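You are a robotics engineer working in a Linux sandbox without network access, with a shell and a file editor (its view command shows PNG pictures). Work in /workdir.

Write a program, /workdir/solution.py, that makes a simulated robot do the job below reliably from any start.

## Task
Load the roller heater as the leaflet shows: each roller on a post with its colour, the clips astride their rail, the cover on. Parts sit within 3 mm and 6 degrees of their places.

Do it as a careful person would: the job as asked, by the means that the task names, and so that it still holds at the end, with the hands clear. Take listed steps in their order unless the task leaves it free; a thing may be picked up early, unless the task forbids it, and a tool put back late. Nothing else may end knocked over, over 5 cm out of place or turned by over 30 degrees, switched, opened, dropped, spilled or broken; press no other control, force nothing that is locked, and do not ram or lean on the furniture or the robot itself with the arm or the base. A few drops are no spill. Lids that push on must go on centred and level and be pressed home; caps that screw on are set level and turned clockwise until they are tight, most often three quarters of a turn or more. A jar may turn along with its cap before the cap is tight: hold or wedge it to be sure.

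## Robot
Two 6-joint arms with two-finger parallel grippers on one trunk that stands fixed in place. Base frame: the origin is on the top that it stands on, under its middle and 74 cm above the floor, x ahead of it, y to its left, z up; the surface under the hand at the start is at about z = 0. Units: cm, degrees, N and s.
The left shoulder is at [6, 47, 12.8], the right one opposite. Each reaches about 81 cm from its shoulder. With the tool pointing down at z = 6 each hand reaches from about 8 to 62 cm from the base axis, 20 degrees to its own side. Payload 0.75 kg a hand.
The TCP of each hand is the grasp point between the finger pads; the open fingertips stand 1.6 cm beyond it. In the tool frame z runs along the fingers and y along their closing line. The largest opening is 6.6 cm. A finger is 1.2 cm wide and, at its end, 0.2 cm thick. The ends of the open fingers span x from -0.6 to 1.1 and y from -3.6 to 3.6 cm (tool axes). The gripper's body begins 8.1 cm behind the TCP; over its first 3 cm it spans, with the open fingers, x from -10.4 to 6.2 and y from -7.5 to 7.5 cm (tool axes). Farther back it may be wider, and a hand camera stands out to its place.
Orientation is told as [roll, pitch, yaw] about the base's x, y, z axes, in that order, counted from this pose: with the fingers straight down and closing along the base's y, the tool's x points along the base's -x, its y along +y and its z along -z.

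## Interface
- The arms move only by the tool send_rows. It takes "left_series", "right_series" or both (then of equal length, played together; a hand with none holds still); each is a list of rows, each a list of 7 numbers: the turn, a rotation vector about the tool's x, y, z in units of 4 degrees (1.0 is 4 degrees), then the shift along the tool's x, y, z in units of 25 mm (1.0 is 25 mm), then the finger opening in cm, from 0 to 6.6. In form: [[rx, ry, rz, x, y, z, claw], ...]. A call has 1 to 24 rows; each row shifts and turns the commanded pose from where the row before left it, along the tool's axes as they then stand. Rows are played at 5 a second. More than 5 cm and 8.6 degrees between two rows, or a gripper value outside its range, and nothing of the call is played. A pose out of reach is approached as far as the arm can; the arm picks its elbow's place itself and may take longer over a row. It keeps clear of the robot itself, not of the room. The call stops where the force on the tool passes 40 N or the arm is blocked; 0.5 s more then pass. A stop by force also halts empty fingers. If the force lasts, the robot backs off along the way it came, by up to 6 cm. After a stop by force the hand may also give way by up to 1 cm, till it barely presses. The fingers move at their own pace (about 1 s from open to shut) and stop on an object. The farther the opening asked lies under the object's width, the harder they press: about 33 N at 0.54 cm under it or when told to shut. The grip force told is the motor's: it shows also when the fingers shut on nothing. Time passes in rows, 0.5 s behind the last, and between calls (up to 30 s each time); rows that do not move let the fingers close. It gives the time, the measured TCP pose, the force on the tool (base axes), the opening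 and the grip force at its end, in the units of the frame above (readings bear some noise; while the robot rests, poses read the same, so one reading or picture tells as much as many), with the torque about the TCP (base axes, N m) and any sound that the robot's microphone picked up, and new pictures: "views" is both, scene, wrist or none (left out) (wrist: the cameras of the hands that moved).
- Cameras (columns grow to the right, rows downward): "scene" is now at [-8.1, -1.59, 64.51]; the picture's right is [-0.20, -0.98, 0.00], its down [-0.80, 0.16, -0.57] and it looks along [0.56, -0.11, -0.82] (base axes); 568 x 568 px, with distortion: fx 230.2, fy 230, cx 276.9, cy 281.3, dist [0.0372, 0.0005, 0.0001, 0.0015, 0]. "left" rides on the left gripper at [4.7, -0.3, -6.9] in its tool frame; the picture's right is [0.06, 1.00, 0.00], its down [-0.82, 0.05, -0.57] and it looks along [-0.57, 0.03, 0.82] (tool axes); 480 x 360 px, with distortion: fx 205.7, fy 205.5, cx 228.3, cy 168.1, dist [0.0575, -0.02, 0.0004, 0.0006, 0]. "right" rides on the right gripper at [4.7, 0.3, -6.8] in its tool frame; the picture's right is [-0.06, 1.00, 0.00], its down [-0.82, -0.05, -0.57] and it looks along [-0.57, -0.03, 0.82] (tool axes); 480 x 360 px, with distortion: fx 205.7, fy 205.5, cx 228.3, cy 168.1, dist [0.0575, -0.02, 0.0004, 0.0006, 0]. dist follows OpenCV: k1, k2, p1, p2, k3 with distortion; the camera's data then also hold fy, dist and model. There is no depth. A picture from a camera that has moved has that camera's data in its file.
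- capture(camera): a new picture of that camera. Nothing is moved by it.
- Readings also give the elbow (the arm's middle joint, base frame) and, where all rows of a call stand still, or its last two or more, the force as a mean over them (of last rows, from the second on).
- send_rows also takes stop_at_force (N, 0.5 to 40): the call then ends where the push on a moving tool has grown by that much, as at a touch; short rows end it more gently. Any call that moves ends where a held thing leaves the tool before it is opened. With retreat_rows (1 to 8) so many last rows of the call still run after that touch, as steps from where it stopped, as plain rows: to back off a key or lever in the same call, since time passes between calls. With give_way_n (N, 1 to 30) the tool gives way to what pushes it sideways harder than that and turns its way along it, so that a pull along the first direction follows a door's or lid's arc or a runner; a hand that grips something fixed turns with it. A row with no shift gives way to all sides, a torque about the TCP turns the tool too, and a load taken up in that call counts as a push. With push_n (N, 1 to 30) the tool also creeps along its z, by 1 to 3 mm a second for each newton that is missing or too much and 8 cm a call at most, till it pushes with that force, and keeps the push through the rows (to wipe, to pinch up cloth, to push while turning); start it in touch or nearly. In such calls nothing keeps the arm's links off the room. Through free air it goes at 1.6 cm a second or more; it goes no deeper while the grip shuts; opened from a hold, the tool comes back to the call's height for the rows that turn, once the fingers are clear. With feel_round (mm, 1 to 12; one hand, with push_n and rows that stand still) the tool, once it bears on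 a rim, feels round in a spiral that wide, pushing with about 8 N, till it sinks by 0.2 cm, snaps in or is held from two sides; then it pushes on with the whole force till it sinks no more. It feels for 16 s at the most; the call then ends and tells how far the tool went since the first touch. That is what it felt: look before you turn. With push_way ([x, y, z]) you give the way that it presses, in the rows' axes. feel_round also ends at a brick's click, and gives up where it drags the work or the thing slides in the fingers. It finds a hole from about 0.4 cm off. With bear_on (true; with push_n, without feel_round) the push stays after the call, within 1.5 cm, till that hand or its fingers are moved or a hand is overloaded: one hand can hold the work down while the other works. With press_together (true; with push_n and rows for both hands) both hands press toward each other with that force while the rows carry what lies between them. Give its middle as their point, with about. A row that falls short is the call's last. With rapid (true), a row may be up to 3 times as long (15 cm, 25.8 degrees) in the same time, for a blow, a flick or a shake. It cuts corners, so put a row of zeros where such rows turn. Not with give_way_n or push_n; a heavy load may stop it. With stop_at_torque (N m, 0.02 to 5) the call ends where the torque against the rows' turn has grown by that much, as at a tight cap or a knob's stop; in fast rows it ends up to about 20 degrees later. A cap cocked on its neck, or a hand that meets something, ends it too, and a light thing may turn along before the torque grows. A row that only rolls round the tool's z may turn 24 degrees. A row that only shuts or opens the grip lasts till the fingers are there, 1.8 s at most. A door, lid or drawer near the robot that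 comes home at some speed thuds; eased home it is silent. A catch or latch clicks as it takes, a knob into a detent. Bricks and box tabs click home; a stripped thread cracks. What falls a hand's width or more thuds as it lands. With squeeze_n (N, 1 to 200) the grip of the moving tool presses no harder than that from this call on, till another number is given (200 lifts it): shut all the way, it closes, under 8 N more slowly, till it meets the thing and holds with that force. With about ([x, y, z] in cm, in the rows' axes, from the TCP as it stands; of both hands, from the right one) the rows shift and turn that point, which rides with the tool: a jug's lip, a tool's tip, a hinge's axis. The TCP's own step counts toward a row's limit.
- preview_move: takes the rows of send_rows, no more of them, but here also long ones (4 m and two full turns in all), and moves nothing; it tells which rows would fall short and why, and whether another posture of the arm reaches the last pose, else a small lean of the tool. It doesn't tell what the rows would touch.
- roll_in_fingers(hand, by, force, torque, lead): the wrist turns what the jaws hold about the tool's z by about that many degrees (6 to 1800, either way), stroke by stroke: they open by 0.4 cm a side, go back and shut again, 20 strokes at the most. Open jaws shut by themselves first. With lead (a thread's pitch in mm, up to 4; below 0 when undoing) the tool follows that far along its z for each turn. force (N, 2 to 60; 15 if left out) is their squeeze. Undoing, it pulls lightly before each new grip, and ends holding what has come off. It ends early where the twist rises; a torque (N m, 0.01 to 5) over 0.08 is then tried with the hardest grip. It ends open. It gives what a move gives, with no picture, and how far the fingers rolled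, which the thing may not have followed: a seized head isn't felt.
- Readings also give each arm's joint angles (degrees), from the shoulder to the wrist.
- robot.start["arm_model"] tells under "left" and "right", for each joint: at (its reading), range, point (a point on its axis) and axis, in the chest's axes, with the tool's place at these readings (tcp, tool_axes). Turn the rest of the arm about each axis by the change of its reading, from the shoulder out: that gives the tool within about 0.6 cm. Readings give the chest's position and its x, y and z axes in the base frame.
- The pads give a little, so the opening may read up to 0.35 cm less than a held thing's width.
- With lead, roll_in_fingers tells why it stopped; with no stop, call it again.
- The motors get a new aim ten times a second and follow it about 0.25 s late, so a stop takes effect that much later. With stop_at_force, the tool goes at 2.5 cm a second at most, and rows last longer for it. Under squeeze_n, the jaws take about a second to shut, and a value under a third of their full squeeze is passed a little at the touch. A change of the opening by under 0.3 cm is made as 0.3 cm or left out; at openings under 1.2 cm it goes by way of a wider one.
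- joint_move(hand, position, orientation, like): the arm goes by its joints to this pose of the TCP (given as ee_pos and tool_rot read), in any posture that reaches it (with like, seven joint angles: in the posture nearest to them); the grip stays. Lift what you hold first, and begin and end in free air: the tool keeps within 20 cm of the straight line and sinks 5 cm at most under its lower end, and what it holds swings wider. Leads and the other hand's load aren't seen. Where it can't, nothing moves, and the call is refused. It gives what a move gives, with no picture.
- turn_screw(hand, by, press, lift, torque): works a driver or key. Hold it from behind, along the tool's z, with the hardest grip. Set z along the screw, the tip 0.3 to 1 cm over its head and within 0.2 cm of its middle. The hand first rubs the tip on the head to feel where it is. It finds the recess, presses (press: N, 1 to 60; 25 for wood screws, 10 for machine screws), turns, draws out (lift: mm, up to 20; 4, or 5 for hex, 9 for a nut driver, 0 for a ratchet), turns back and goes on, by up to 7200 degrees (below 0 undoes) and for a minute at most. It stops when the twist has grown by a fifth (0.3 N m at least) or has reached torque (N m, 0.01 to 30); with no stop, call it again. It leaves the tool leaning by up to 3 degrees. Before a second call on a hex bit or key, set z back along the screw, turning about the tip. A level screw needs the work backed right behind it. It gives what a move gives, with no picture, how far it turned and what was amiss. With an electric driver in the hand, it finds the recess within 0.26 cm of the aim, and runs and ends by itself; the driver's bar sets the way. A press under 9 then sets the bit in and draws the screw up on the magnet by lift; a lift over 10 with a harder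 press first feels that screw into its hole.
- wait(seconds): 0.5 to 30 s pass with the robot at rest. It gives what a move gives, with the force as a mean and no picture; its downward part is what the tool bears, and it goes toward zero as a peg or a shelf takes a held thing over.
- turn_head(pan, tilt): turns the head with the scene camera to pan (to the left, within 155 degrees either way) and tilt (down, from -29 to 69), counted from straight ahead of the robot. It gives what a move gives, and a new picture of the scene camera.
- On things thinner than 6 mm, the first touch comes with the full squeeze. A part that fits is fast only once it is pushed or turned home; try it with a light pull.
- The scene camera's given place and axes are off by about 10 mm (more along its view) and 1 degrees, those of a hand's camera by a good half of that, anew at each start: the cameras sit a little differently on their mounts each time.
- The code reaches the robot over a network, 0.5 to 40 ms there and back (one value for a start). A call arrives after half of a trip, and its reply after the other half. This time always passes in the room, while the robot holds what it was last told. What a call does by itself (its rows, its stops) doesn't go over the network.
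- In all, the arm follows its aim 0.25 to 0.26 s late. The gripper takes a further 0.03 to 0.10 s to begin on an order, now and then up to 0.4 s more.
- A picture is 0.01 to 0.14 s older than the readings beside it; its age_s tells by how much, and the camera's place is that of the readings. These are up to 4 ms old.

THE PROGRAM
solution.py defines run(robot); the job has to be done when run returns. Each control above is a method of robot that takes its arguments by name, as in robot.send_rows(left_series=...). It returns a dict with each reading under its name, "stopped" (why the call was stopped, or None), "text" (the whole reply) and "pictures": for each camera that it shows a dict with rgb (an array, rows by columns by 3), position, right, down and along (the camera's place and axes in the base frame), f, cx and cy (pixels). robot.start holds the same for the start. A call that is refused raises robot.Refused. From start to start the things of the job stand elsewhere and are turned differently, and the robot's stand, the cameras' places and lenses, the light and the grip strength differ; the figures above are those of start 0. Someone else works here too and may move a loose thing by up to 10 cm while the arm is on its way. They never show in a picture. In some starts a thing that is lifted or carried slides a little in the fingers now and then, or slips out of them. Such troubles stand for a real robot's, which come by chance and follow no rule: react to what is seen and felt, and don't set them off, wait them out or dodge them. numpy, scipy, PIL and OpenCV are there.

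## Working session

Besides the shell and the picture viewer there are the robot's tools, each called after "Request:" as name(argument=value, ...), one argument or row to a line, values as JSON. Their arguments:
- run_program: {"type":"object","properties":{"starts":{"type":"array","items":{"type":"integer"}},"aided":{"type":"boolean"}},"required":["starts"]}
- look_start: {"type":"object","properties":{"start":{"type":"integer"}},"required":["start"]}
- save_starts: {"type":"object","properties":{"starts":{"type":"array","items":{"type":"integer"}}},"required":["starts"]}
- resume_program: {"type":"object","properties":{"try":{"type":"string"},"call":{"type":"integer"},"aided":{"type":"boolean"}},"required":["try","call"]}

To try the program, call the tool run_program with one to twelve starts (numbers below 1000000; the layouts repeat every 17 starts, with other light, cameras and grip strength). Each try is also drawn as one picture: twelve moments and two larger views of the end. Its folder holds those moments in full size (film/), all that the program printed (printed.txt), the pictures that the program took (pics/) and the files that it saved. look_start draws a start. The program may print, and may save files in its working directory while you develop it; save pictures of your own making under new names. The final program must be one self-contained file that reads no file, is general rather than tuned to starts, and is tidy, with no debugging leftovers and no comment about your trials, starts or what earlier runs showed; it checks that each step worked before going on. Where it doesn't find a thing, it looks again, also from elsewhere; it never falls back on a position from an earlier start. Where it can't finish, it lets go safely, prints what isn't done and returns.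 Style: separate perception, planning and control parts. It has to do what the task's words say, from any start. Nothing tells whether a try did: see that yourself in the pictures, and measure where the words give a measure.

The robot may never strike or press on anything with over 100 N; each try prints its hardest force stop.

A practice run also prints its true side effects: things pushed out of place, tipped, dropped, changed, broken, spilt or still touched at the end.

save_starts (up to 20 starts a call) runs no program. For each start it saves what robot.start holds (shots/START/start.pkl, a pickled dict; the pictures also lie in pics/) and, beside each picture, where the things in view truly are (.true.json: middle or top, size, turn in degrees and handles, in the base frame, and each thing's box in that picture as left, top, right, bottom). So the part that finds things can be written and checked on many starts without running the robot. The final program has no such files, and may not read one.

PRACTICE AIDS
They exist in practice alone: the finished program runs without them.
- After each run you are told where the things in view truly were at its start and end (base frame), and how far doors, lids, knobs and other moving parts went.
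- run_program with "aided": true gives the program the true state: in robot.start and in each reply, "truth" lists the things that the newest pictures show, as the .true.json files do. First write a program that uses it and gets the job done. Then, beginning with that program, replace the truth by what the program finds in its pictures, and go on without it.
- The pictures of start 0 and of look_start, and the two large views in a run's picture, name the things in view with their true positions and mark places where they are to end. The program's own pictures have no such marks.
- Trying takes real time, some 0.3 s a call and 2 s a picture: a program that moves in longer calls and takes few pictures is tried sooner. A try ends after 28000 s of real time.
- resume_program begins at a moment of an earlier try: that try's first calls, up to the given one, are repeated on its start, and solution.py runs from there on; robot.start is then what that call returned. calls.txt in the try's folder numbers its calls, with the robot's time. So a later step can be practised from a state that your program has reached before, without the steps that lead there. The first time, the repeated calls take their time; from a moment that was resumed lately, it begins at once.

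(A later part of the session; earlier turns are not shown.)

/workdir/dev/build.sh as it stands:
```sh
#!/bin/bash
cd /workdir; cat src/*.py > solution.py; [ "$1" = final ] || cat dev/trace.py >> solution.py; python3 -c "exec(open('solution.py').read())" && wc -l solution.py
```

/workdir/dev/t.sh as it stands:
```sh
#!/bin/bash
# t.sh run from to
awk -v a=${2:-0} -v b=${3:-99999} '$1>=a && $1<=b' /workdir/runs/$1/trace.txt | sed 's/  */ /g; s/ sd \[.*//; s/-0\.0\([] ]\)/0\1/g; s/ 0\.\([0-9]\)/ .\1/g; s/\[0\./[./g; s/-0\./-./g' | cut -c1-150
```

```bash
cd /workdir; dev/t.sh 014_start7 0 200 | cut -c1-125
```

```text
 0 PLAN ('right', 'clip', '[26.8 -41.5 -.1]', 'grasp', 1, 'slot', 10, '[10.4 -4.5 5.0]', 'cost 3.0')
 0 PARK
 2 go l [24.16 44.85 26.04] miss [-.7 -.3 .1] [-.16 .15 -.04] b0.0 st F [9 -3 5] w 2.85
 2 PICK
 3 go r [25.17 -41.59 15.92] miss [.2 .0 -.2] [-.04 .15 -.10] b0.0 st F [-1 0 5] w 3.5
 4 find clip 129/151 s0.89 at [26.91 -41.53 -.02] yaw -87.7 tilt .2 d [-.1 .2 2.9][.07 .08 .10]
 5 go r [26.80 -41.65 16.00] miss [.0 .4 .1] [.11 .13 -.09] b0.0 st F [-8 -0 -3] w 3.5
 6 go r [26.79 -41.52 11.01] miss [0 -.2 .0] [.13 -.00 -.15] b0.3 st F [-0 -1 4] w 3.5
 7 go r [26.83 -41.54 8.61] miss [.2 -.2 .3] [.09 .01 .00] b0.5 st F [1 -0 5] w 3.5
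 8 go r [26.94 -41.52 7.47] miss [.3 -.3 .3] [-.03 -.00 .07] b0.5 st F [-0 0 6] w 3.5
 9 go r [26.99 -41.51 6.81] miss [-.1 .3 -.3] [-.08 -.02 -.04] b0.1 st F [0 1 5] w 3.5
 10 go r [26.85 -41.59 6.23] miss [-.3 .2 -.4] [.06 .07 -.08] b0.2 st F [-0 1 6] w 3.5
 11 find clip 98/141 s0.89 at [26.68 -41.54 .45] yaw -89.6 tilt .0 d [0 0 -1.8][.00 -.23 .47]
 12 go r [26.61 -41.48 5.40] miss [.2 -.3 .1] [.07 -.06 -.03] b0.7 st F [0 -1 6] w 3.5
 13 go r [26.71 -41.46 4.69] miss [.1 .1 0] [-.03 -.08 .01] b0.6 st F [1 0 5] w 3.5
 14 go r [26.69 -41.46 4.27] miss [.1 .2 .1] [-.01 -.08 -.02] b0.5 st F [0 2 6] w 3.5
 15 fingers .0 -> 1.6
 16 go r [26.81 -41.57 13.84] miss [-.3 .4 -.2] [-.13 .03 -.34] b0.0 st F [1 1 -6] w 1.6
 16 ENTER
 17 go r [22.03 -8.94 13.72] miss [-.1 -.2 .2] [-.04 -.07 -.22] b0.0 st F [-5 -12 -5] w 1.6
 18 fit clip 75/97 s0.90 at [21.90 -8.85 13.90] yaw -88.6 tilt .7 d [-.1 .5 .4][-.02 -.07 .11]
 18 fit heater 179/191 s0.00 at [26.32 1.42 .07] yaw -89.0 tilt .1 d [.1 .1 -.1][.07 .04 .07]
 19 go r [21.97 -9.00 11.43] miss [-.3 -.1 -.1] [.03 -.07 -.30] b0 st F [0 2 5] w 1.6
 20 go r [21.94 -9.04 9.89] miss [-.3 -.1 -.1] [.06 -.03 .12] b0.2 st F [0 0 5] w 1.6
 21 go r [21.93 -9.07 9.20] miss [.1 .0 -.2] [.07 .00 -.00] b0.3 st F [0 2 5] w 1.6
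 22 go r [22.04 -9.10 8.50] miss [.3 .2 .1] [-.04 .03 -.00] b0.2 st F [1 1 5] w 1.6
 23 fit clip 84/97 s0.86 at [22.04 -9.13 8.50] yaw -88.8 tilt 1.0 d [.5 -.2 .3][.01 -.01 .03]
 23 fit heater 128/151 s0.00 at [26.29 1.40 .02] yaw -88.9 tilt .1 d [.0 .1 .0][.01 -.02 .02]
 24 go r [22.02 -9.09 7.77] miss [.2 .2 -.1] [-.03 .00 .03] b0.1 st F [0 2 5] w 1.6
 25 go r [21.91 -9.09 7.44] miss [.0 -.4 .2] [.07 .00 .01] b0 st F [-0 1 5] w 1.6
 26 go r [22.01 -9.00 6.88] miss [-.3 -.1 .2] [-.02 -.08 -.14] b-.1 st F [1 3 11] w 1.6
 27 go r [22.06 -9.06 6.68] miss [-.3 .2 .1] [-.07 -.03 -.21] b-.1 st [.1 .1 .1 -.2 0] F [1 1 12] w 1.6
 28 go r [22.05 -9.03 6.51] miss [-.3 .3 .0] [-.06 -.06 -.19] b-.1 st [.1 .3 .1 -.1 .0] F [-0 -3 10] w 1.6
 29 go r [22.04 -9.06 6.39] miss [-.1 .3 .1] [-.05 -.02 -.08] b-.1 st [.1 .5 .1 .1 .1] F [1 -0 11] w 1.6
 29 pressed to 26 N, left .08 miss [-.05 -.02] load 6
 30 go r [22.05 -9.06 6.14] miss [-.3 .2 -.1] [-.07 -.03 -.20] b-.1 st [0 .6 .2 .2 .1] F [1 2 12] w 1.6
 31 go r [21.95 -9.08 5.62] miss [.1 -.1 0] [.03 -.01 .17] b-.1 st [0 .9 .2 .3 .1] F [0 -2 9] w 1.6
 32 go r [21.96 -9.06 5.46] miss [.1 -.1 0] [.02 -.03 -.10] b-.1 st [0 .6 .2 .3 .2] F [0 2 12] w 1.6
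 32 pressed to 26 N, left .10 miss [.02 -.03] load 7
 33 go r [21.93 -9.06 5.15] miss [0 -.1 .0] [.06 -.03 -.04] b-.1 st [0 .6 .5 .2 -.1] F [1 3 12] w 1.6
 34 go r [21.95 -9.07 4.97] miss [-.1 -.2 .0] [.04 -.01 -.17] b-.1 st [-.1 .6 .5 .1 -.1] F [0 7 19] w 1.6
 34 pressed to 13 N, left .76 miss [.04 -.01] load 14
 35 go r [22.29 -9.07 9.09] miss [-.2 .1 0] [.00 -.00 -.01] b0 st F [-0 -0 -2] w 1.6
 36 fingers 2.3 -> 2.29
 37 go r [22.27 -9.12 14.56] miss [-.2 .3 .4] [-.05 .04 -.06] b0.0 st F [1 0 -6] w 2.3
 37 CHECK_SEATED
 38 fit heater 226/265 s0.00 at [26.32 1.47 .03] yaw -89.0 tilt .1 d [.0 .1 -.1][-.07 .03 .03]
 38 fit clip 103/125 s0.83 at [21.93 -8.99 5.03] yaw -89.4 tilt .6 d [-.4 .4 -.3][-.03 -.06 .03]
 38 SITS 10 [-.4 .4 -.3][-.03 -.06 .03]
 38 PLAN ('right', 'clip', '[26.7 -35.4 .1]', 'grasp', 0, 'slot', 11, '[10.4 -1.5 5.0]', 'cost 1.6')
 38 PICK
 39 go r [26.77 -35.44 16.09] miss [.3 .3 -.2] [-.05 .06 -.26] b0.0 st F [8 4 2] w 3.5
 40 find clip 114/140 s0.81 at [26.76 -35.55 -.02] yaw 91.8 tilt .1 d [0 -.1 2.1][-.17 -.04 -.12]
 41 go r [26.81 -35.68 15.87] miss [.1 .0 .5] [-.05 .13 -.16] b0.0 st F [-0 1 5] w 3.5
 42 go r [26.82 -35.64 10.98] miss [0 .1 .3] [-.06 .09 -.17] b0.0 st F [2 -1 6] w 3.5
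 43 go r [26.84 -35.59 8.62] miss [-.1 .1 .0] [-.08 .04 -.01] b0.2 st F [2 -0 6] w 3.5
 44 go r [26.79 -35.54 7.54] miss [-.1 .0 -.1] [-.04 -.02 -.00] b0.2 st F [2 -1 6] w 3.5
 45 go r [26.78 -35.51 6.74] miss [0 .0 -.2] [-.02 -.04 .10] b0.2 st F [1 -0 6] w 3.5
 46 go r [26.70 -35.51 6.20] miss [.3 0 -.2] [.06 -.05 -.04] b0.0 st F [1 1 6] w 3.5
 47 find clip 113/138 s0.92 at [26.65 -35.52 .40] yaw 90.3 tilt .1 d [-.1 .1 -1.5][.04 .11 .42]
 48 go r [26.61 -35.57 5.42] miss [.2 .1 0] [.04 .05 -.06] b0.0 st F [0 2 6] w 3.5
 49 go r [26.60 -35.60 4.70] miss [-.1 .1 .5] [.05 .08 .02] b0.2 st F [0 1 6] w 3.5
 50 go r [26.65 -35.52 4.14] miss [.0 -.5 .0] [-.00 .01 .06] b0.4 st F [1 1 5] w 3.5
 51 fingers .0 -> 1.59
 52 go r [26.64 -35.50 13.72] miss [.2 .2 -.4] [.01 -.01 -.22] b0.0 st F [1 0 -8] w 1.56
 52 ENTER
 53 go r [25.00 -9.06 13.70] miss [.1 .2 .2] [-.01 .11 -.20] b0.0 st F [-6 -13 -5] w 1.56
 54 fit clip 66/80 s0.93 at [24.92 -8.95 13.86] yaw -89.3 tilt .6 d [.5 -.2 -.1][.01 -.03 .18]
 54 fit heater 183/202 s0.00 at [26.26 1.44 .01] yaw -89.1 tilt .1 d [-.1 .1 0][.03 -.06 .01]
 55 go r [25.06 -9.04 11.29] miss [.1 .1 .1] [-.12 .05 -.22] b0.1 st F [-0 2 4] w 1.56
 56 go r [25.05 -9.01 9.87] miss [.1 .1 .1] [-.11 .03 .04] b0.1 st F [2 1 6] w 1.56
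 57 go r [24.96 -9.01 9.23] miss [-.1 .1 .0] [-.02 .02 -.06] b0 st F [1 2 5] w 1.56
 58 go r [24.89 -9.04 8.43] miss [-.1 .1 -.1] [.04 .05 .10] b0.1 st F [2 2 5] w 1.56
 59 fit clip 67/80 s0.88 at [24.88 -9.05 8.40] yaw -88.9 tilt .4 d [-.2 .1 .0][.00 .00 .02]
 59 fit heater 102/119 s0.00 at [26.26 1.44 .02] yaw -89.0 tilt .1 d [.0 .1 .1][.01 -.00 .02]
 60 go r [25.01 -9.05 7.69] miss [.1 -.2 -.1] [-.08 .06 .11] b0.2 st F [2 1 5] w 1.56
 61 go r [24.98 -9.01 6.96] miss [.1 -.1 -.1] [-.04 .02 .03] b0.1 st F [1 2 4] w 1.56
 62 go r [24.95 -8.91 6.81] miss [-.2 .1 -.2] [-.01 -.09 -.51] b0.1 st [.0 -.1 .1 0 -.1] F [3 5 18] w 1.56
 63 go r [24.96 -8.93 6.55] miss [-.3 .2 .1] [-.03 -.07 -.09] b0.1 st [0 .2 .4 .0 -.5] F [2 2 14] w 1.56
 64 go r [24.96 -8.97 6.50] miss [-.3 .2 -.2] [-.03 -.02 -.20] b0.1 st [0 .5 .3 .0 -.1] F [2 2 14] w 1.56
 65 go r [24.97 -8.99 6.41] miss [-.2 .1 .2] [-.03 -.01 -.11] b0.1 st [0 .8 .2 .1 0] F [-1 -5 11] w 1.56
 65 pressed to 26 N, left .11 miss [-.03 -.01] load 6
 66 go r [24.90 -8.99 5.87] miss [.3 -.3 -.1] [.04 -.00 .14] b0.1 st [0 .9 .2 .0 .1] F [-2 -3 11] w 1.55
 67 go r [24.88 -8.96 5.38] miss [-.2 -.1 -.1] [.06 -.04 .02] b0.1 st [0 .5 .4 -.1 -.1] F [2 3 14] w 1.55
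 67 pressed to 26 N, left .03 miss [.06 -.04] load 9
 68 go r [24.88 -8.99 5.18] miss [0 .0 -.1] [.05 -.01 -.15] b0.1 st [0 .6 .3 -.2 .1] F [0 1 14] w 1.55
 69 go r [24.93 -8.97 4.93] miss [0 .1 -.1] [.01 -.03 -.10] b0.1 st [-.1 .8 .4 -.1 -.1] F [2 2 19] w 1.55
 70 go r [24.93 -8.95 4.93] miss [-.4 .0 .1] [.01 -.05 -.35] b0.1 st [-.1 .8 .5 0 -.2] F [2 5 24] w 1.56
 71 go r [24.93 -8.95 4.92] miss [-.4 .0 .2] [.01 -.05 -.34] b0.1 st [0 1.2 .5 -.2 -.2] F [1 1 27] w 1.56
 71 pressed to 19 N, left .72 miss [.01 -.05] load 22
 72 go r [25.25 -8.96 8.97] miss [.0 .0 .0] [-.00 -.01 -.02] b0.0 st F [2 3 0] w 1.56
 73 fingers 2.26 -> 2.26
 74 go r [24.91 -8.88 14.52] miss [-.1 .1 .2] [.03 -.08 -.02] b0.0 st F [-0 1 -7] w 2.26
 74 CHECK_SEATED
 75 fit heater 206/236 s0.00 at [26.29 1.44 .07] yaw -89.0 tilt .1 d [.0 .1 0][-.00 .03 .07]
 75 fit clip 85/107 s0.57 at [24.95 -8.98 4.93] yaw -88.8 tilt .5 d [.2 .3 .3][-.01 -.01 -.11]
 75 SITS 11 [.2 .3 .3][-.01 -.01 -.11]
 75 PLAN ('right', 'clip', '[23.4 -21.7 .5]', 'grasp', 0, 'slot', 12, '[10.4 1.5 5.0]', 'cost 1.1')
 75 PICK
 76 go r [23.45 -21.51 15.86] miss [-.2 .1 0] [-.01 -.19 -.03] b0.0 st F [5 9 1] w 3.46
 77 find clip 137/151 s0.86 at [23.52 -21.73 .29] yaw 88.8 tilt .3 d [-.2 -.2 2.2][-.03 -.08 -.24]
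 78 go r [23.48 -21.77 15.74] miss [-.1 .1 .2] [.04 .03 -.16] b0.0 st F [3 8 3] w 3.46
 79 go r [23.72 -21.66 11.00] miss [.0 .0 0] [-.20 -.07 -.08] b0.0 st F [0 2 4] w 3.46
 80 go r [23.59 -21.76 8.88] miss [0 0 0] [-.07 .03 -.09] b-.2 st F [2 1 4] w 3.46
 81 go r [23.58 -21.72 7.89] miss [0 0 0] [-.06 -.01 -.05] b-.2 st F [1 1 5] w 3.46
 82 go r [23.52 -21.78 7.18] miss [0 -.1 -.1] [-.00 .04 .00] b-.2 st F [1 1 5] w 3.46
 83 go r [23.47 -21.78 6.44] miss [.0 -.1 -.1] [.04 .05 .04] b-.1 st F [2 0 5] w 3.46
 84 find clip 117/139 s0.94 at [23.43 -21.73 .46] yaw 87.8 tilt .2 d [-.2 -.1 -1.0][.01 .08 .17]
 85 go r [23.35 -21.72 5.60] miss [.1 .2 0] [.08 -.00 -.10] b-.1 st F [2 1 5] w 3.46
 86 go r [23.38 -21.70 4.84] miss [.1 .2 0] [.05 -.03 .06] b0.1 st F [-1 2 5] w 3.46
 87 go r [23.35 -21.80 4.15] miss [-.1 -.1 -.3] [.08 .07 .11] b0.0 st F [-1 -1 3] w 3.46
 88 fingers .0 -> 1.57
 89 go r [23.57 -21.73 13.57] miss [.0 .1 .5] [-.13 -.00 -.07] b0.1 st F [1 1 -8] w 1.56
 89 ENTER
 90 go r [28.09 -8.91 13.48] miss [-.1 0 .3] [-.12 -.02 .02] b0.0 st F [-7 -11 -6] w 1.56
 91 fit clip 68/81 s0.94 at [28.15 -8.89 13.64] yaw -89.5 tilt .1 d [.2 0 -.2][.01 .07 .15]
 91 fit heater 108/115 s0.00 at [26.27 1.43 -.02] yaw -88.9 tilt .1 d [-.1 .0 .1][.01 -.02 -.02]
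 92 go r [28.00 -8.93 10.99] miss [0 0 .3] [-.03 -.01 -.04] b-.1 st F [3 0 4] w 1.56
 93 go r [27.93 -8.92 9.84] miss [-.2 0 .0] [.04 -.02 -.07] b-.1 st F [1 2 5] w 1.56
 94 go r [27.91 -8.92 9.14] miss [.1 -.2 -.1] [.06 -.02 -.00] b0.1 st F [1 1 4] w 1.56
 95 go r [27.92 -8.94 8.30] miss [-.1 -.1 -.2] [.05 .00 .14] b-.1 st F [2 3 5] w 1.56
 96 fit clip 63/81 s0.94 at [27.89 -8.97 8.29] yaw -88.5 tilt .2 d [.1 0 .2][.00 -.02 .04]
 96 fit heater 36/39 s0.00 at [26.27 1.45 -.02] yaw -88.9 tilt .1 d [.0 .1 .0][-.02 .01 -.02]
 97 go r [28.03 -8.95 7.87] miss [.1 .2 .1] [-.06 .03 -.10] b0 st F [1 1 5] w 1.56
 98 go r [27.98 -8.95 7.39] miss [0 .2 .1] [-.01 .02 .03] b0.1 st F [1 2 4] w 1.56
 99 go r [28.02 -8.87 6.86] miss [0 .2 .0] [-.04 -.06 -.17] b0.2 st F [2 4 12] w 1.56
 100 go r [28.04 -8.86 6.70] miss [-.3 0 -.1] [-.07 -.07 -.19] b0.2 st [-.1 .1 .2 .1 -.1] F [-2 -3 7] w 1.55
 101 go r [28.04 -8.87 6.69] miss [-.3 0 .0] [-.07 -.06 -.42] b0.2 st [.0 .2 .3 0 -.1] F [1 0 12] w 1.55
 102 go r [28.04 -8.89 6.51] miss [-.3 .1 .0] [-.07 -.04 -.17] b0.2 st [.1 .5 .5 -.1 -.4] F [2 1 14] w 1.55
 103 go r [28.03 -8.92 6.40] miss [-.2 .1 .1] [-.05 -.00 -.13] b0.2 st [.2 .7 .5 -.2 -.2] F [2 1 14] w 1.55
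 104 go r [28.02 -8.94 6.15] miss [.1 .0 .1] [-.05 .02 .12] b0.2 st [.2 .9 .4 -.2 -.1] F [-1 -4 10] w 1.55
 104 pressed to 26 N, left -.12 miss [-.05 .02] load 6
 105 go r [28.00 -8.92 5.86] miss [0 .1 .1] [-.03 .00 -.16] b0.2 st [.1 .7 .4 -.1 0] F [3 2 14] w 1.55
 106 go r [28.01 -8.92 5.53] miss [0 .1 .1] [-.04 .00 -.02] b0.2 st [.1 .9 .5 0 -.2] F [2 1 14] w 1.55
 107 go r [28.01 -8.91 5.34] miss [0 .1 .1] [-.04 -.01 -.02] b0.2 st [.1 .9 .5 .0 -.1] F [3 1 15] w 1.55
 107 pressed to 26 N, left .02 miss [-.04 -.01] load 11
 108 go r [27.96 -8.92 4.97] miss [.1 0 -.2] [.01 .00 .02] b0.2 st [.1 .9 .5 .0 -.1] F [3 4 16] w 1.55
 109 go r [27.97 -8.90 4.92] miss [-.1 .1 -.2] [.00 -.02 -.31] b0.2 st [.0 .8 .6 .0 -.1] F [4 4 22] w 1.55
 109 pressed to 17 N, left .76 miss [.00 -.02] load 18
 110 go r [28.21 -8.95 8.97] miss [.1 .0 .0] [-.00 .05 -.02] b0.1 st F [-2 -5 -6] w 1.55
 111 fingers 2.25 -> 2.25
 112 go r [27.92 -8.88 14.59] miss [.0 0 -.3] [-.01 -.02 -.09] b0.0 st F [-1 0 -8] w 2.25
 112 CHECK_SEATED
 113 fit heater 122/132 s0.00 at [26.27 1.46 .01] yaw -89.1 tilt .1 d [-.1 .1 -.2][-.00 -.01 .01]
 113 fit clip 104/117 s0.75 at [27.98 -8.91 4.95] yaw -87.9 tilt .7 d [-.1 .6 1.2][-.01 .05 -.04]
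 113 SITS 12 [-.1 .6 1.2][-.01 .05 -.04]
 113 PLAN ('right', 'clip', '[29.8 -29.6 .3]', 'grasp', 0, 'slot', 13, '[10.4 4.5 5.0]', 'cost 1.1')
 113 PICK
 114 go r [29.97 -29.44 15.84] miss [.0 .1 .3] [-.21 -.17 -.01] b0.0 st F [8 8 2] w 3.45
 115 find clip 115/140 s0.83 at [29.70 -29.43 -.04] yaw -10.6 tilt .1 d [.1 -.1 2.9][-.10 .16 -.32]
 116 go r [29.94 -29.46 15.59] miss [0 .2 .4] [-.24 .04 -.08] b0.0 st F [8 5 3] w 3.45
 117 go r [29.74 -29.37 10.68] miss [.1 .0 -.4] [-.04 -.05 -.01] b0.0 st F [1 0 6] w 3.45
 118 go r [29.74 -29.37 8.50] miss [.1 -.1 -.3] [-.04 -.06 -.04] b-.1 st F [0 1 5] w 3.45
 119 go r [29.68 -29.43 7.51] miss [.1 -.2 -.2] [.02 .01 -.03] b-.3 st F [0 2 6] w 3.45
 120 go r [29.64 -29.47 6.80] miss [-.1 .3 .0] [.06 .05 .00] b-.3 st F [0 2 6] w 3.45
 121 go r [29.68 -29.45 6.09] miss [-.1 .2 .1] [.02 .02 .05] b0 st F [0 1 6] w 3.45
 122 find clip 111/138 s0.77 at [29.69 -29.57 .47] yaw -13.1 tilt .2 d [.2 0 -2.5][.02 -.14 .51]
 123 go r [29.75 -29.58 5.35] miss [0 0 .2] [-.05 .01 .00] b0.0 st F [0 1 5] w 3.45
 124 go r [29.73 -29.58 4.63] miss [.0 0 .3] [-.04 .01 .01] b0 st F [1 -0 6] w 3.45
 125 go r [29.64 -29.63 4.27] miss [.2 -.2 .1] [.05 .06 .00] b-.1 st F [1 1 5] w 3.45
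 126 fingers .0 -> 1.56
 127 go r [29.73 -29.46 13.63] miss [-.1 .2 -.1] [-.04 -.11 -.13] b-.1 st F [0 2 -7] w 1.55
 127 ENTER
 128 go r [30.91 -8.90 13.59] miss [-.2 .2 -.3] [.01 .03 -.09] b0.0 st F [-8 -12 -5] w 1.55
 129 fit clip 67/81 s0.94 at [31.04 -8.84 13.67] yaw -89.1 tilt .2 d [-.1 -.4 -.2][.03 .09 .06]
 129 fit heater 91/97 s0.00 at [26.28 1.44 -.01] yaw -89.1 tilt .1 d [-.1 -.1 0][.02 .01 -.01]
 130 go r [30.93 -8.84 10.92] miss [-.1 .0 .1] [.02 -.05 .07] b0.1 st F [1 1 5] w 1.55
 131 go r [30.92 -8.87 9.65] miss [-.1 .0 -.1] [.02 -.02 .10] b0.1 st F [0 2 4] w 1.55
 132 go r [30.90 -8.86 8.86] miss [.0 -.1 -.2] [.04 -.03 .09] b0.2 st F [-2 -1 3] w 1.55
 133 go r [30.91 -8.88 8.35] miss [.2 -.2 0] [.04 -.01 -.05] b0.1 st F [1 2 5] w 1.55
 134 fit clip 64/78 s0.95 at [30.87 -8.89 8.39] yaw -89.0 tilt .4 d [.6 .2 .1][-.01 -.03 .08]
 134 fit heater 49/51 s0.00 at [26.25 1.44 .04] yaw -89.2 tilt .0 d [0 0 -.1][-.01 -.03 .04]
 135 go r [30.97 -8.98 7.90] miss [.0 .3 .1] [-.06 .09 -.07] b-.1 st F [1 2 5] w 1.55
 136 go r [30.88 -8.83 7.43] miss [-.2 -.3 .1] [.03 -.06 .05] b0.2 st F [0 1 4] w 1.55
 137 go r [30.98 -8.87 6.88] miss [.0 -.2 .0] [-.08 -.02 -.15] b0.0 st F [2 2 9] w 1.55
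 138 go r [30.98 -8.79 6.87] miss [-.3 0 .0] [-.07 -.10 -.54] b0.0 st [.1 -.1 .4 -.1 -.4] F [5 5 18] w 1.55
 139 go r [30.98 -8.83 6.67] miss [-.5 .2 .0] [-.07 -.06 -.15] b0.0 st [.1 .1 .8 -.2 -.8] F [4 5 16] w 1.55
 140 go r [30.96 -8.87 6.58] miss [-.2 .5 -.1] [-.06 -.02 -.25] b0.0 st [.2 .5 .5 -.3 -.3] F [-0 -2 14] w 1.55
 141 go r [30.97 -8.89 6.58] miss [.1 .4 .1] [-.06 -.00 -.25] b0.0 st [.0 .8 .4 .0 -.1] F [-6 -8 11] w 1.55
 142 go r [30.98 -8.85 6.51] miss [-.2 .1 .1] [-.08 -.04 -.18] b0.0 st [-.1 1.0 .6 .3 -.3] F [2 2 19] w 1.55
 143 go r [31.00 -8.85 6.36] miss [-.3 .2 .1] [-.09 -.04 -.03] b0.0 st [0 1.1 .7 .1 -.3] F [3 4 18] w 1.55
 143 pressed to 26 N, left .03 miss [-.09 -.04] load 14
 144 go r [31.00 -8.88 6.29] miss [-.2 .1 .1] [-.09 -.01 -.28] b0.0 st [.1 1.2 .6 .0 .0] F [2 -1 17] w 1.55
 145 go r [30.97 -8.85 6.10] miss [-.3 .2 0] [-.06 -.04 -.16] b0.0 st [.1 1.3 .8 0 -.2] F [4 4 20] w 1.55
 146 go r [30.98 -8.90 5.85] miss [-.2 .3 0] [-.08 .01 -.10] b0.0 st [.1 1.5 .8 -.1 0] F [3 4 20] w 1.55
 147 go r [30.91 -8.90 5.36] miss [.2 0 .1] [-.01 .01 .14] b0.0 st [.1 1.7 .7 .0 .1] F [2 2 19] w 1.55
 147 pressed to 26 N, left -.02 miss [-.01 .01] load 14
 148 go r [30.92 -8.89 5.05] miss [.1 .1 .0] [-.01 -.00 -.04] b0.0 st [.0 1.5 .9 .0 .0] F [4 5 20] w 1.55
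 149 go r [30.89 -8.89 4.90] miss [.1 .1 .0] [.02 -.00 -.20] b0.0 st [0 1.4 1.0 .1 -.1] F [4 7 27] w 1.55
 149 pressed to 21 N, left .67 miss [.02 -.00] load 22
 150 go r [31.14 -8.87 8.99] miss [-.1 0 .0] [.00 .00 -.02] b0.0 st F [-5 -7 -9] w 1.55
 151 fingers 2.25 -> 2.25
 152 go r [30.89 -8.92 14.54] miss [-.1 .1 .1] [-.07 .05 -.04] b0.0 st F [0 -0 -6] w 2.25
 152 CHECK_SEATED
 153 fit heater 62/62 s0.00 at [26.27 1.45 .01] yaw -89.1 tilt .0 d [0 0 .1][-.01 .01 .01]
 153 fit clip 104/110 s0.73 at [30.92 -8.85 5.12] yaw -88.9 tilt .6 d [-.2 .5 .1][-.02 -.02 .11]
 153 SITS 13 [-.2 .5 .1][-.02 -.02 .11]
 153 PLAN ('right', 'cover', '[43.5 -32.4 .2]', 'grasp', 1, 'slot', 14, '[.0 .0 4.3]', 'cost 1.4')
 153 PICK
 154 go r [43.50 -33.37 15.14] miss [.3 -.1 .1] [-.01 .14 .01] b0.0 st F [12 4 2] w 3.25
 155 find cover 163/238 s0.81 at [43.19 -32.42 .45] yaw 90.5 tilt .4 d [.3 .3 -.6][.03 .29 .27]
 156 go r [43.23 -32.63 15.56] miss [.2 -.1 .1] [-.04 .22 -.15] b0.0 st F [1 -0 -6] w 3.25
 157 go r [43.26 -32.49 14.00] miss [.0 .2 .1] [-.07 .07 .04] b0.0 st F [-1 -1 2] w 3.25
 158 go r [43.33 -32.42 13.41] miss [0 .1 -.2] [-.14 .00 -.11] b0.0 st F [2 -0 6] w 3.25
 159 go r [43.17 -32.38 12.79] miss [.1 .1 -.2] [.02 -.04 -.08] b-.1 st F [1 0 4] w 3.25
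 160 go r [43.17 -32.34 12.32] miss [-.1 -.1 .0] [.01 -.07 -.03] b-.1 st F [0 1 5] w 3.25
 161 find cover 202/264 s0.83 at [43.15 -32.40 .45] yaw 90.5 tilt .5 d [.4 .1 .1][.02 .04 -.00]
 162 go r [43.09 -32.38 11.17] miss [-.1 0 .3] [.06 -.01 -.00] b-.1 st F [2 -0 5] w 3.25
 163 go r [43.06 -32.39 10.53] miss [0 .1 .2] [.09 -.00 -.06] b0 st F [1 0 5] w 3.25
 164 go r [43.11 -32.43 9.82] miss [.0 .1 .0] [.04 .03 .01] b0.2 st F [1 0 6] w 3.25
 165 fingers .0 -> 1.55
 166 go r [43.27 -32.61 13.31] miss [.4 .1 .3] [-.12 .21 .19] b0.1 st F [-4 -2 -9] w 1.55
 166 ENTER
 167 go r [26.23 1.60 13.49] miss [.1 0 .1] [.04 -.15 .01] b0.0 st F [-9 -22 -13] w 1.55
 168 fit cover 157/178 s0.93 at [26.23 1.71 13.43] yaw 90.7 tilt .1 d [-.1 -.1 -.1][.10 -.01 -.04]
 168 fit heater 118/120 s0.00 at [26.30 1.45 -.04] yaw -89.1 tilt .1 d [-.1 0 -.1][.01 .03 -.04]
 169 go r [26.26 1.41 9.30] miss [.8 -.2 .0] [.05 .04 .35] b0.0 st F [10 22 4] w 1.55
 170 go r [26.38 1.42 7.82] miss [-.1 .0 .0] [-.07 .03 -.03] b-.9 st F [10 22 3] w 1.55
 171 go r [26.40 1.39 7.00] miss [-.2 .0 .1] [-.09 .06 .12] b-.7 st F [10 20 3] w 1.55
 172 go r [26.25 1.38 6.07] miss [.0 0 .0] [.06 .07 .23] b-.3 st F [3 4 3] w 1.55
 173 fit cover 118/149 s0.92 at [26.20 1.24 5.97] yaw 90.7 tilt .8 d [.1 .6 -.1][-.09 .02 .01]
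 173 fit heater 63/65 s0.00 at [26.30 1.43 -.01] yaw -89.1 tilt .1 d [-.1 0 .0][.02 .00 -.01]
 174 go r [26.22 1.44 5.86] miss [-.1 0 .2] [.08 -.01 -.27] b-.5 st F [8 19 1] w 1.55
 175 go r [26.27 1.57 5.86] miss [-.4 .1 -.3] [.04 -.13 -.28] b-.1 st F [-1 -0 0] w 1.55
 176 go r [26.30 1.43 5.33] miss [.1 -.1 -.2] [.00 .00 .26] b0.1 st F [1 2 2] w 1.55
 177 go r [26.39 1.49 4.90] miss [0 0 .2] [-.08 -.05 -.27] b-.2 st F [5 11 1] w 1.55
 178 go r [26.37 1.48 4.35] miss [0 .1 0] [-.06 -.04 .04] b-.3 st [.1 -.1 .6 0 -.4] F [9 20 2] w 1.55
 178 pressed to 7 N, left -.04 miss [-.06 -.04] load -2
 178 pressed to 26 N, left -.29 miss [-.06 -.04] load -2
 179 go r [26.37 1.48 4.20] miss [-.4 .2 0] [-.06 -.05 -.55] b-.3 st [.0 -.2 .5 .0 -.3] F [9 17 4] w 1.56
 180 go r [26.47 1.66 4.17] miss [-.9 .4 .0] [-.16 -.23 -.68] b-.1 st [.0 .4 .5 .0 -.3] F [3 5 20] w 1.56
 180 pressed to 6 N, left .69 miss [-.16 -.23] load 15
 181 go r [26.40 1.53 14.64] miss [.0 .0 .0] [-.00 .00 -.01] b-.2 st F [2 9 2] w 1.55
 182 fingers 2.25 -> 2.25
 183 go r [26.39 1.46 17.14] miss [-.1 .0 .2] [.03 .06 .24] b-.1 st F [-7 -17 -7] w 2.25
 183 CHECK_SEATED
 184 fit heater 62/89 s0.00 at [26.32 1.44 -.00] yaw -89.0 tilt .1 d [-.1 .1 .1][-.01 .02 -.00]
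 184 fit cover 201/204 s0.92 at [26.43 1.51 4.14] yaw 90.9 tilt .2 d [-.3 .1 -.1][.07 -.10 -.15]
 184 SITS 14 [-.3 .1 -.1][.07 -.10 -.15]
 184 PARK
 185 go r [24.20 -44.91 26.18] miss [.2 0 -.2] [-.20 -.09 -.18] b0.0 st F [8 2 5] w 2.25
 185 END t 816.9 cpu 4
```

View /workdir/runs/014_start7/film.png

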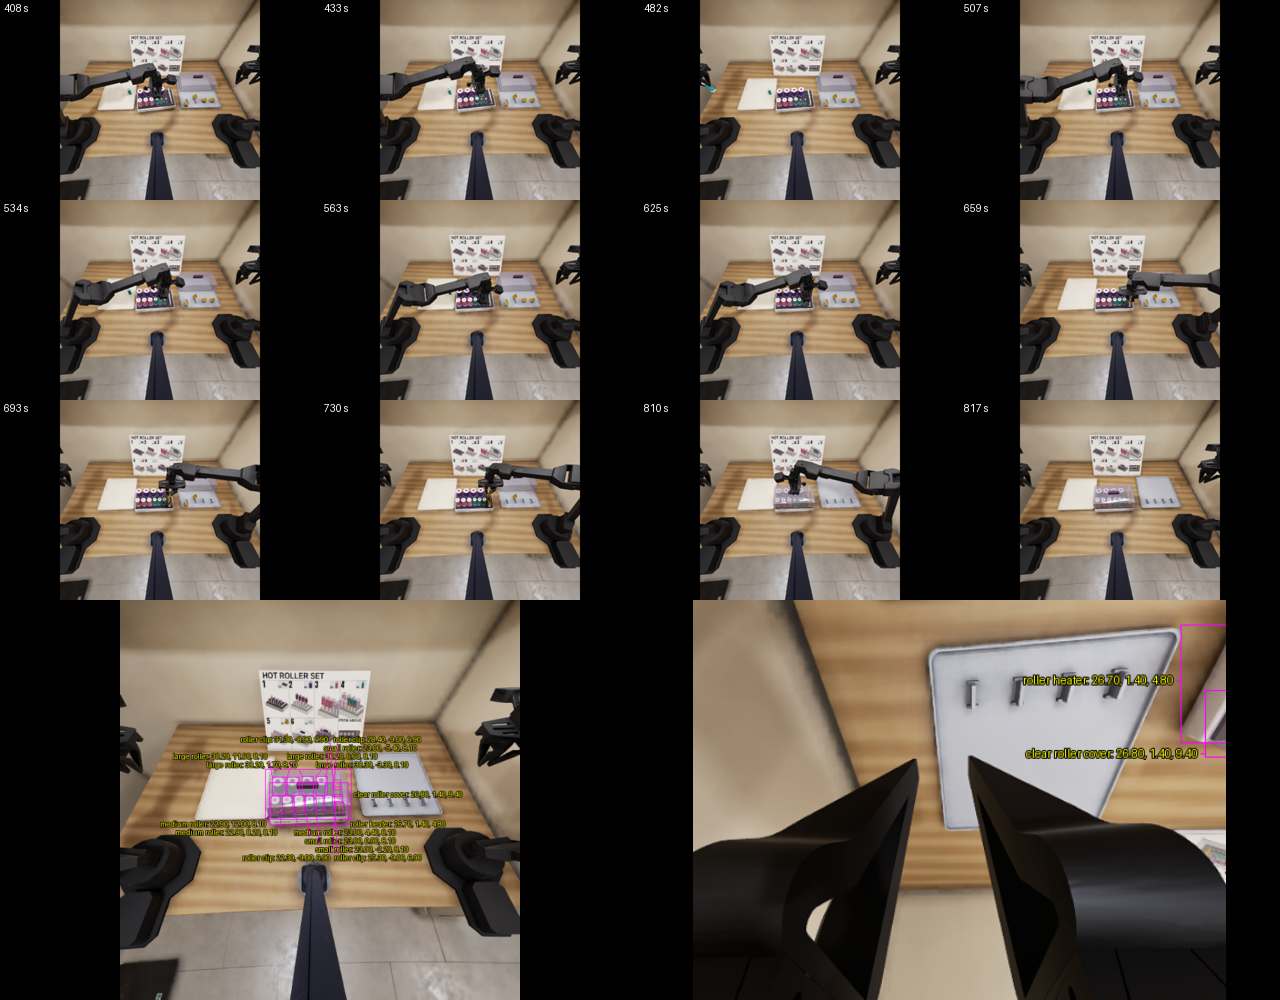

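```bash
cd /workdir; dev/build.sh
```

```text
1645 solution.py
```

Request:
run_program(
  starts=[17,30,18,22],
  aided=true,
)

```text
start 17: the program ran to its end; ended at 862 s after 753 calls; force stops 3, the hardest at 40 N; side effects: none; picture: runs/015_start17/film.png
truly, at the start (base frame, cm): roller heater middle [23.9, -9.5, 4.8], turned 87.0 degrees; large roller middle [48.6, 26.2, 3.7], turned 151.0 degrees; large roller middle [38.9, 1.3, 3.1], turned -33.0 degrees; large roller middle [32.8, 19.0, 3.7], turned -90.0 degrees; large roller middle [26.3, 26.5, 3.7], turned -90.0 degrees; medium roller middle [47.5, 16.0, 3.7], turned 78.0 degrees; medium roller middle [35.8, 27.0, 3.7], turned -90.0 degrees; medium roller middle [28.5, 11.0, 3.7], turned 177.0 degrees; small roller middle [39.6, 22.2, 3.7], turned -90.0 degrees; small roller middle [26.9, 21.9, 3.7], turned -179.0 degrees; small roller middle [28.1, 17.5, 3.7], turned -15.0 degrees; roller clip middle [29.8, -33.5, 2.5], turned -94.0 degrees; roller clip middle [30.5, -39.8, 2.5], turned 21.0 degrees; roller clip middle [26.8, -45.5, 2.5], turned -90.0 degrees; roller clip middle [26.8, -51.5, 2.5], turned -90.0 degrees; clear roller cover middle [43.4, -42.5, 5.7], turned -90.0 degrees
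truly, at the end (base frame, cm): roller heater middle [23.9, -9.5, 4.8], turned 87.0 degrees; large roller middle [20.6, -4.6, 8.1], turned 98.0 degrees; large roller middle [20.0, -19.5, 8.1], turned -50.0 degrees; large roller middle [20.4, -9.6, 8.1], turned -143.0 degrees; large roller middle [20.2, -14.6, 8.1], turned -116.0 degrees; medium roller middle [27.5, -12.7, 8.1], turned 29.0 degrees; medium roller middle [27.2, -20.2, 8.1], turned -148.0 degrees; medium roller middle [27.4, -16.5, 8.1], turned 164.0 degrees; small roller middle [27.7, -9.2, 8.1], turned -122.0 degrees; small roller middle [27.9, -6.1, 8.1], turned 177.0 degrees; small roller middle [28.0, -2.9, 8.1], turned -61.0 degrees; roller clip middle [28.9, 0.7, 6.9], turned -93.0 degrees; roller clip middle [25.9, 0.8, 6.9], turned 87.0 degrees; roller clip middle [20.0, 1.1, 6.9], turned -93.0 degrees; roller clip middle [23.0, 1.0, 6.9], turned -95.0 degrees; clear roller cover middle [23.9, -9.5, 9.4], turned -93.0 degrees
calls 753 | 519 SETBACK the right arm stopped short: stopped in row 2 (right hand): the force on the t | 564 SETBACK the right arm stopped short: stopped in row 1 (right hand): the force on the t | 570 SETBACK a clip has moved | 618 SETBACK a clip is not where it was | 702 SETBACK the right arm stopped short: stopped in row 1 (right hand): the force on the t | 740 SETBACK the heater is not where it was | 745 SETBACK the heater is not to be seen | 749 SETBACK the heater is not to be seen | 753 SETBACK the heater is not to be seen

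start 30: the program ran to its end; ended at 270 s after 183 calls; force stops 0; side effects: none; picture: runs/015_start30/film.png
truly, at the start (base frame, cm): roller heater middle [32.7, 0.8, 4.8], turned 148.0 degrees; large roller middle [46.1, 33.2, 3.7], turned -39.0 degrees; large roller middle [40.3, 22.5, 3.7], turned 7.0 degrees; large roller middle [32.8, 29.0, 3.7], turned -90.0 degrees; large roller middle [26.3, 36.5, 3.7], turned -90.0 degrees; medium roller middle [49.4, 26.3, 3.7], turned 44.0 degrees; medium roller middle [35.8, 37.0, 3.7], turned -90.0 degrees; medium roller middle [24.3, 18.0, 3.7], turned -179.0 degrees; small roller middle [40.8, 40.3, 3.7], turned -95.0 degrees; small roller middle [47.0, 18.6, 3.7], turned 167.0 degrees; small roller middle [23.3, 26.2, 3.7], turned -173.0 degrees; roller clip middle [25.7, -26.4, 2.5], turned -2.0 degrees; roller clip middle [33.3, -21.5, 2.5], turned 4.0 degrees; roller clip middle [26.9, -33.9, 2.5], turned -94.0 degrees; roller clip middle [23.9, -42.9, 2.5], turned -45.0 degrees; clear roller cover middle [43.4, -32.5, 5.7], turned -90.0 degrees
truly, at the end (base frame, cm): roller heater middle [32.7, 0.8, 4.8], turned 148.0 degrees; large roller middle [46.1, 33.2, 3.7], turned -39.0 degrees; large roller middle [39.4, -7.7, 8.1], turned -128.0 degrees; large roller middle [30.1, 23.5, 2.4], turned -27.0 degrees; large roller middle [35.3, -4.9, 8.1], turned -88.0 degrees; medium roller middle [49.4, 26.3, 3.7], turned 44.0 degrees; medium roller middle [35.8, 37.0, 3.7], turned -90.0 degrees; medium roller middle [24.3, 18.0, 3.7], turned -179.0 degrees; small roller middle [40.8, 40.3, 3.7], turned -95.0 degrees; small roller middle [47.0, 18.6, 3.7], turned 167.0 degrees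; small roller middle [23.3, 26.2, 3.7], turned -173.0 degrees; roller clip middle [25.7, -26.4, 2.5], turned -2.0 degrees; roller clip middle [33.3, -21.5, 2.5], turned 4.0 degrees; roller clip middle [26.9, -33.9, 2.5], turned -94.0 degrees; roller clip middle [23.9, -42.9, 2.5], turned -45.0 degrees; clear roller cover middle [43.4, -32.5, 5.7], turned -90.0 degrees
calls 183 | 162 SETBACK the left arm stopped short: stopped in row 11 (left hand): the held thing left | 169 SETBACK a large purple roller is not where it was | 176 SETBACK a large purple roller is not where it was | 182 SETBACK a large purple roller is not where it was

start 18: the program ran to its end; ended at 771 s after 690 calls; force stops 1, the hardest at 40 N; side effects: none; picture: runs/015_start18/film.png
truly, at the start (base frame, cm): roller heater middle [21.5, -6.7, 4.8], turned 179.0 degrees; large roller middle [36.7, 34.7, 3.7], turned 126.0 degrees; large roller middle [34.8, 16.0, 3.7], turned -90.0 degrees; large roller middle [24.4, 24.4, 3.7], turned -171.0 degrees; large roller middle [21.3, 31.5, 3.7], turned -90.0 degrees; medium roller middle [41.2, 20.2, 3.7], turned -139.0 degrees; medium roller middle [30.8, 32.0, 3.7], turned -90.0 degrees; medium roller middle [23.7, 17.9, 3.7], turned 125.0 degrees; small roller middle [39.6, 14.7, 3.7], turned -39.0 degrees; small roller middle [37.8, 26.1, 3.7], turned 30.0 degrees; small roller middle [22.7, 9.3, 3.1], turned 76.0 degrees; roller clip middle [20.2, -31.0, 2.5], turned -142.0 degrees; roller clip middle [25.6, -35.8, 2.5], turned -45.0 degrees; roller clip middle [21.8, -40.5, 2.5], turned -90.0 degrees; roller clip middle [21.8, -46.5, 2.5], turned -90.0 degrees; clear roller cover middle [38.4, -37.5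, 5.7], turned -90.0 degrees
truly, at the end (base frame, cm): roller heater middle [21.5, -6.6, 4.8], turned 180.0 degrees; large roller middle [16.7, -10.1, 8.1], turned 77.0 degrees; large roller middle [21.7, -10.2, 8.1], turned -90.0 degrees; large roller middle [31.7, -10.2, 8.1], turned 159.0 degrees; large roller middle [26.6, -10.2, 8.1], turned -139.0 degrees; medium roller middle [32.1, -2.9, 8.1], turned -88.0 degrees; medium roller middle [28.4, -2.9, 8.1], turned -151.0 degrees; medium roller middle [24.5, -2.9, 8.1], turned 154.0 degrees; small roller middle [17.9, -2.7, 8.1], turned -9.0 degrees; small roller middle [21.0, -2.8, 8.1], turned 49.0 degrees; small roller middle [14.8, -2.8, 8.1], turned 136.0 degrees; roller clip middle [11.0, -10.9, 6.9], turned 179.0 degrees; roller clip middle [11.1, -7.9, 6.9], turned -1.0 degrees; roller clip middle [11.1, -4.9, 6.9], turned -1.0 degrees; roller clip middle [11.1, -2.1, 6.9], turned -1.0 degrees; clear roller cover middle [21.6, -6.6, 9.4], turned 180.0 degrees
calls 690 | 646 SETBACK the right arm stopped short: stopped in row 1 (right hand): the force on the t | 677 SETBACK the heater is not where it was | 682 SETBACK the heater is not to be seen | 686 SETBACK the heater is not to be seen | 690 SETBACK the heater is not to be seen

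start 22: the program ran to its end; ended at 571 s after 521 calls; force stops 0; side effects: none; picture: runs/015_start22/film.png
truly, at the start (base frame, cm): roller heater middle [30.5, -0.4, 4.8], turned 142.0 degrees; large roller middle [46.6, 29.3, 3.7], turned -163.0 degrees; large roller middle [40.6, 18.5, 3.7], turned -40.0 degrees; large roller middle [35.6, 28.5, 3.7], turned 129.0 degrees; large roller middle [26.3, 36.5, 3.7], turned -90.0 degrees; medium roller middle [40.2, 39.9, 3.7], turned -172.0 degrees; medium roller middle [35.8, 37.0, 3.7], turned -90.0 degrees; medium roller middle [34.9, 18.7, 3.7], turned -162.0 degrees; small roller middle [49.2, 40.4, 3.7], turned -45.0 degrees; small roller middle [45.1, 34.8, 3.7], turned 17.0 degrees; small roller middle [28.5, 28.3, 3.7], turned 5.0 degrees; roller clip middle [23.6, -21.7, 2.5], turned 146.0 degrees; roller clip middle [32.0, -28.0, 2.5], turned 133.0 degrees; roller clip middle [26.4, -34.5, 2.5], turned -91.0 degrees; roller clip middle [26.3, -40.5, 2.5], turned -91.0 degrees; clear roller cover middle [43.0, -31.9, 5.7], turned -91.0 degrees
truly, at the end (base frame, cm): roller heater middle [30.5, -0.4, 4.8], turned 142.0 degrees; large roller middle [24.5, -0.2, 8.1], turned -102.0 degrees; large roller middle [28.5, -3.3, 8.1], turned -87.0 degrees; large roller middle [36.4, -9.5, 8.1], turned 100.0 degrees; large roller middle [32.5, -6.4, 8.1], turned -118.0 degrees; medium roller middle [35.2, 0.7, 8.1], turned 139.0 degrees; medium roller middle [38.2, -1.6, 8.1], turned -129.0 degrees; medium roller middle [41.2, -4.0, 8.1], turned 169.0 degrees; small roller middle [27.5, 6.7, 8.1], turned -110.0 degrees; small roller middle [30.0, 4.8, 8.1], turned -2.0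 degrees; small roller middle [32.5, 2.9, 8.1], turned 6.0 degrees; roller clip middle [25.0, 9.5, 6.9], turned 142.0 degrees; roller clip middle [32.0, -28.0, 2.5], turned 133.0 degrees; roller clip middle [21.4, 4.8, 6.9], turned -38.0 degrees; roller clip middle [23.2, 7.1, 6.9], turned -39.0 degrees; clear roller cover middle [43.0, -31.9, 5.7], turned -91.0 degrees
calls 521 | 519 SETBACK no hand can bring the next part to its place | 519 SETBACK no hand can bring the next part to its place | 519 SETBACK no hand can bring the next part to its place | 519 SETBACK no hand can bring the next part to its place
```

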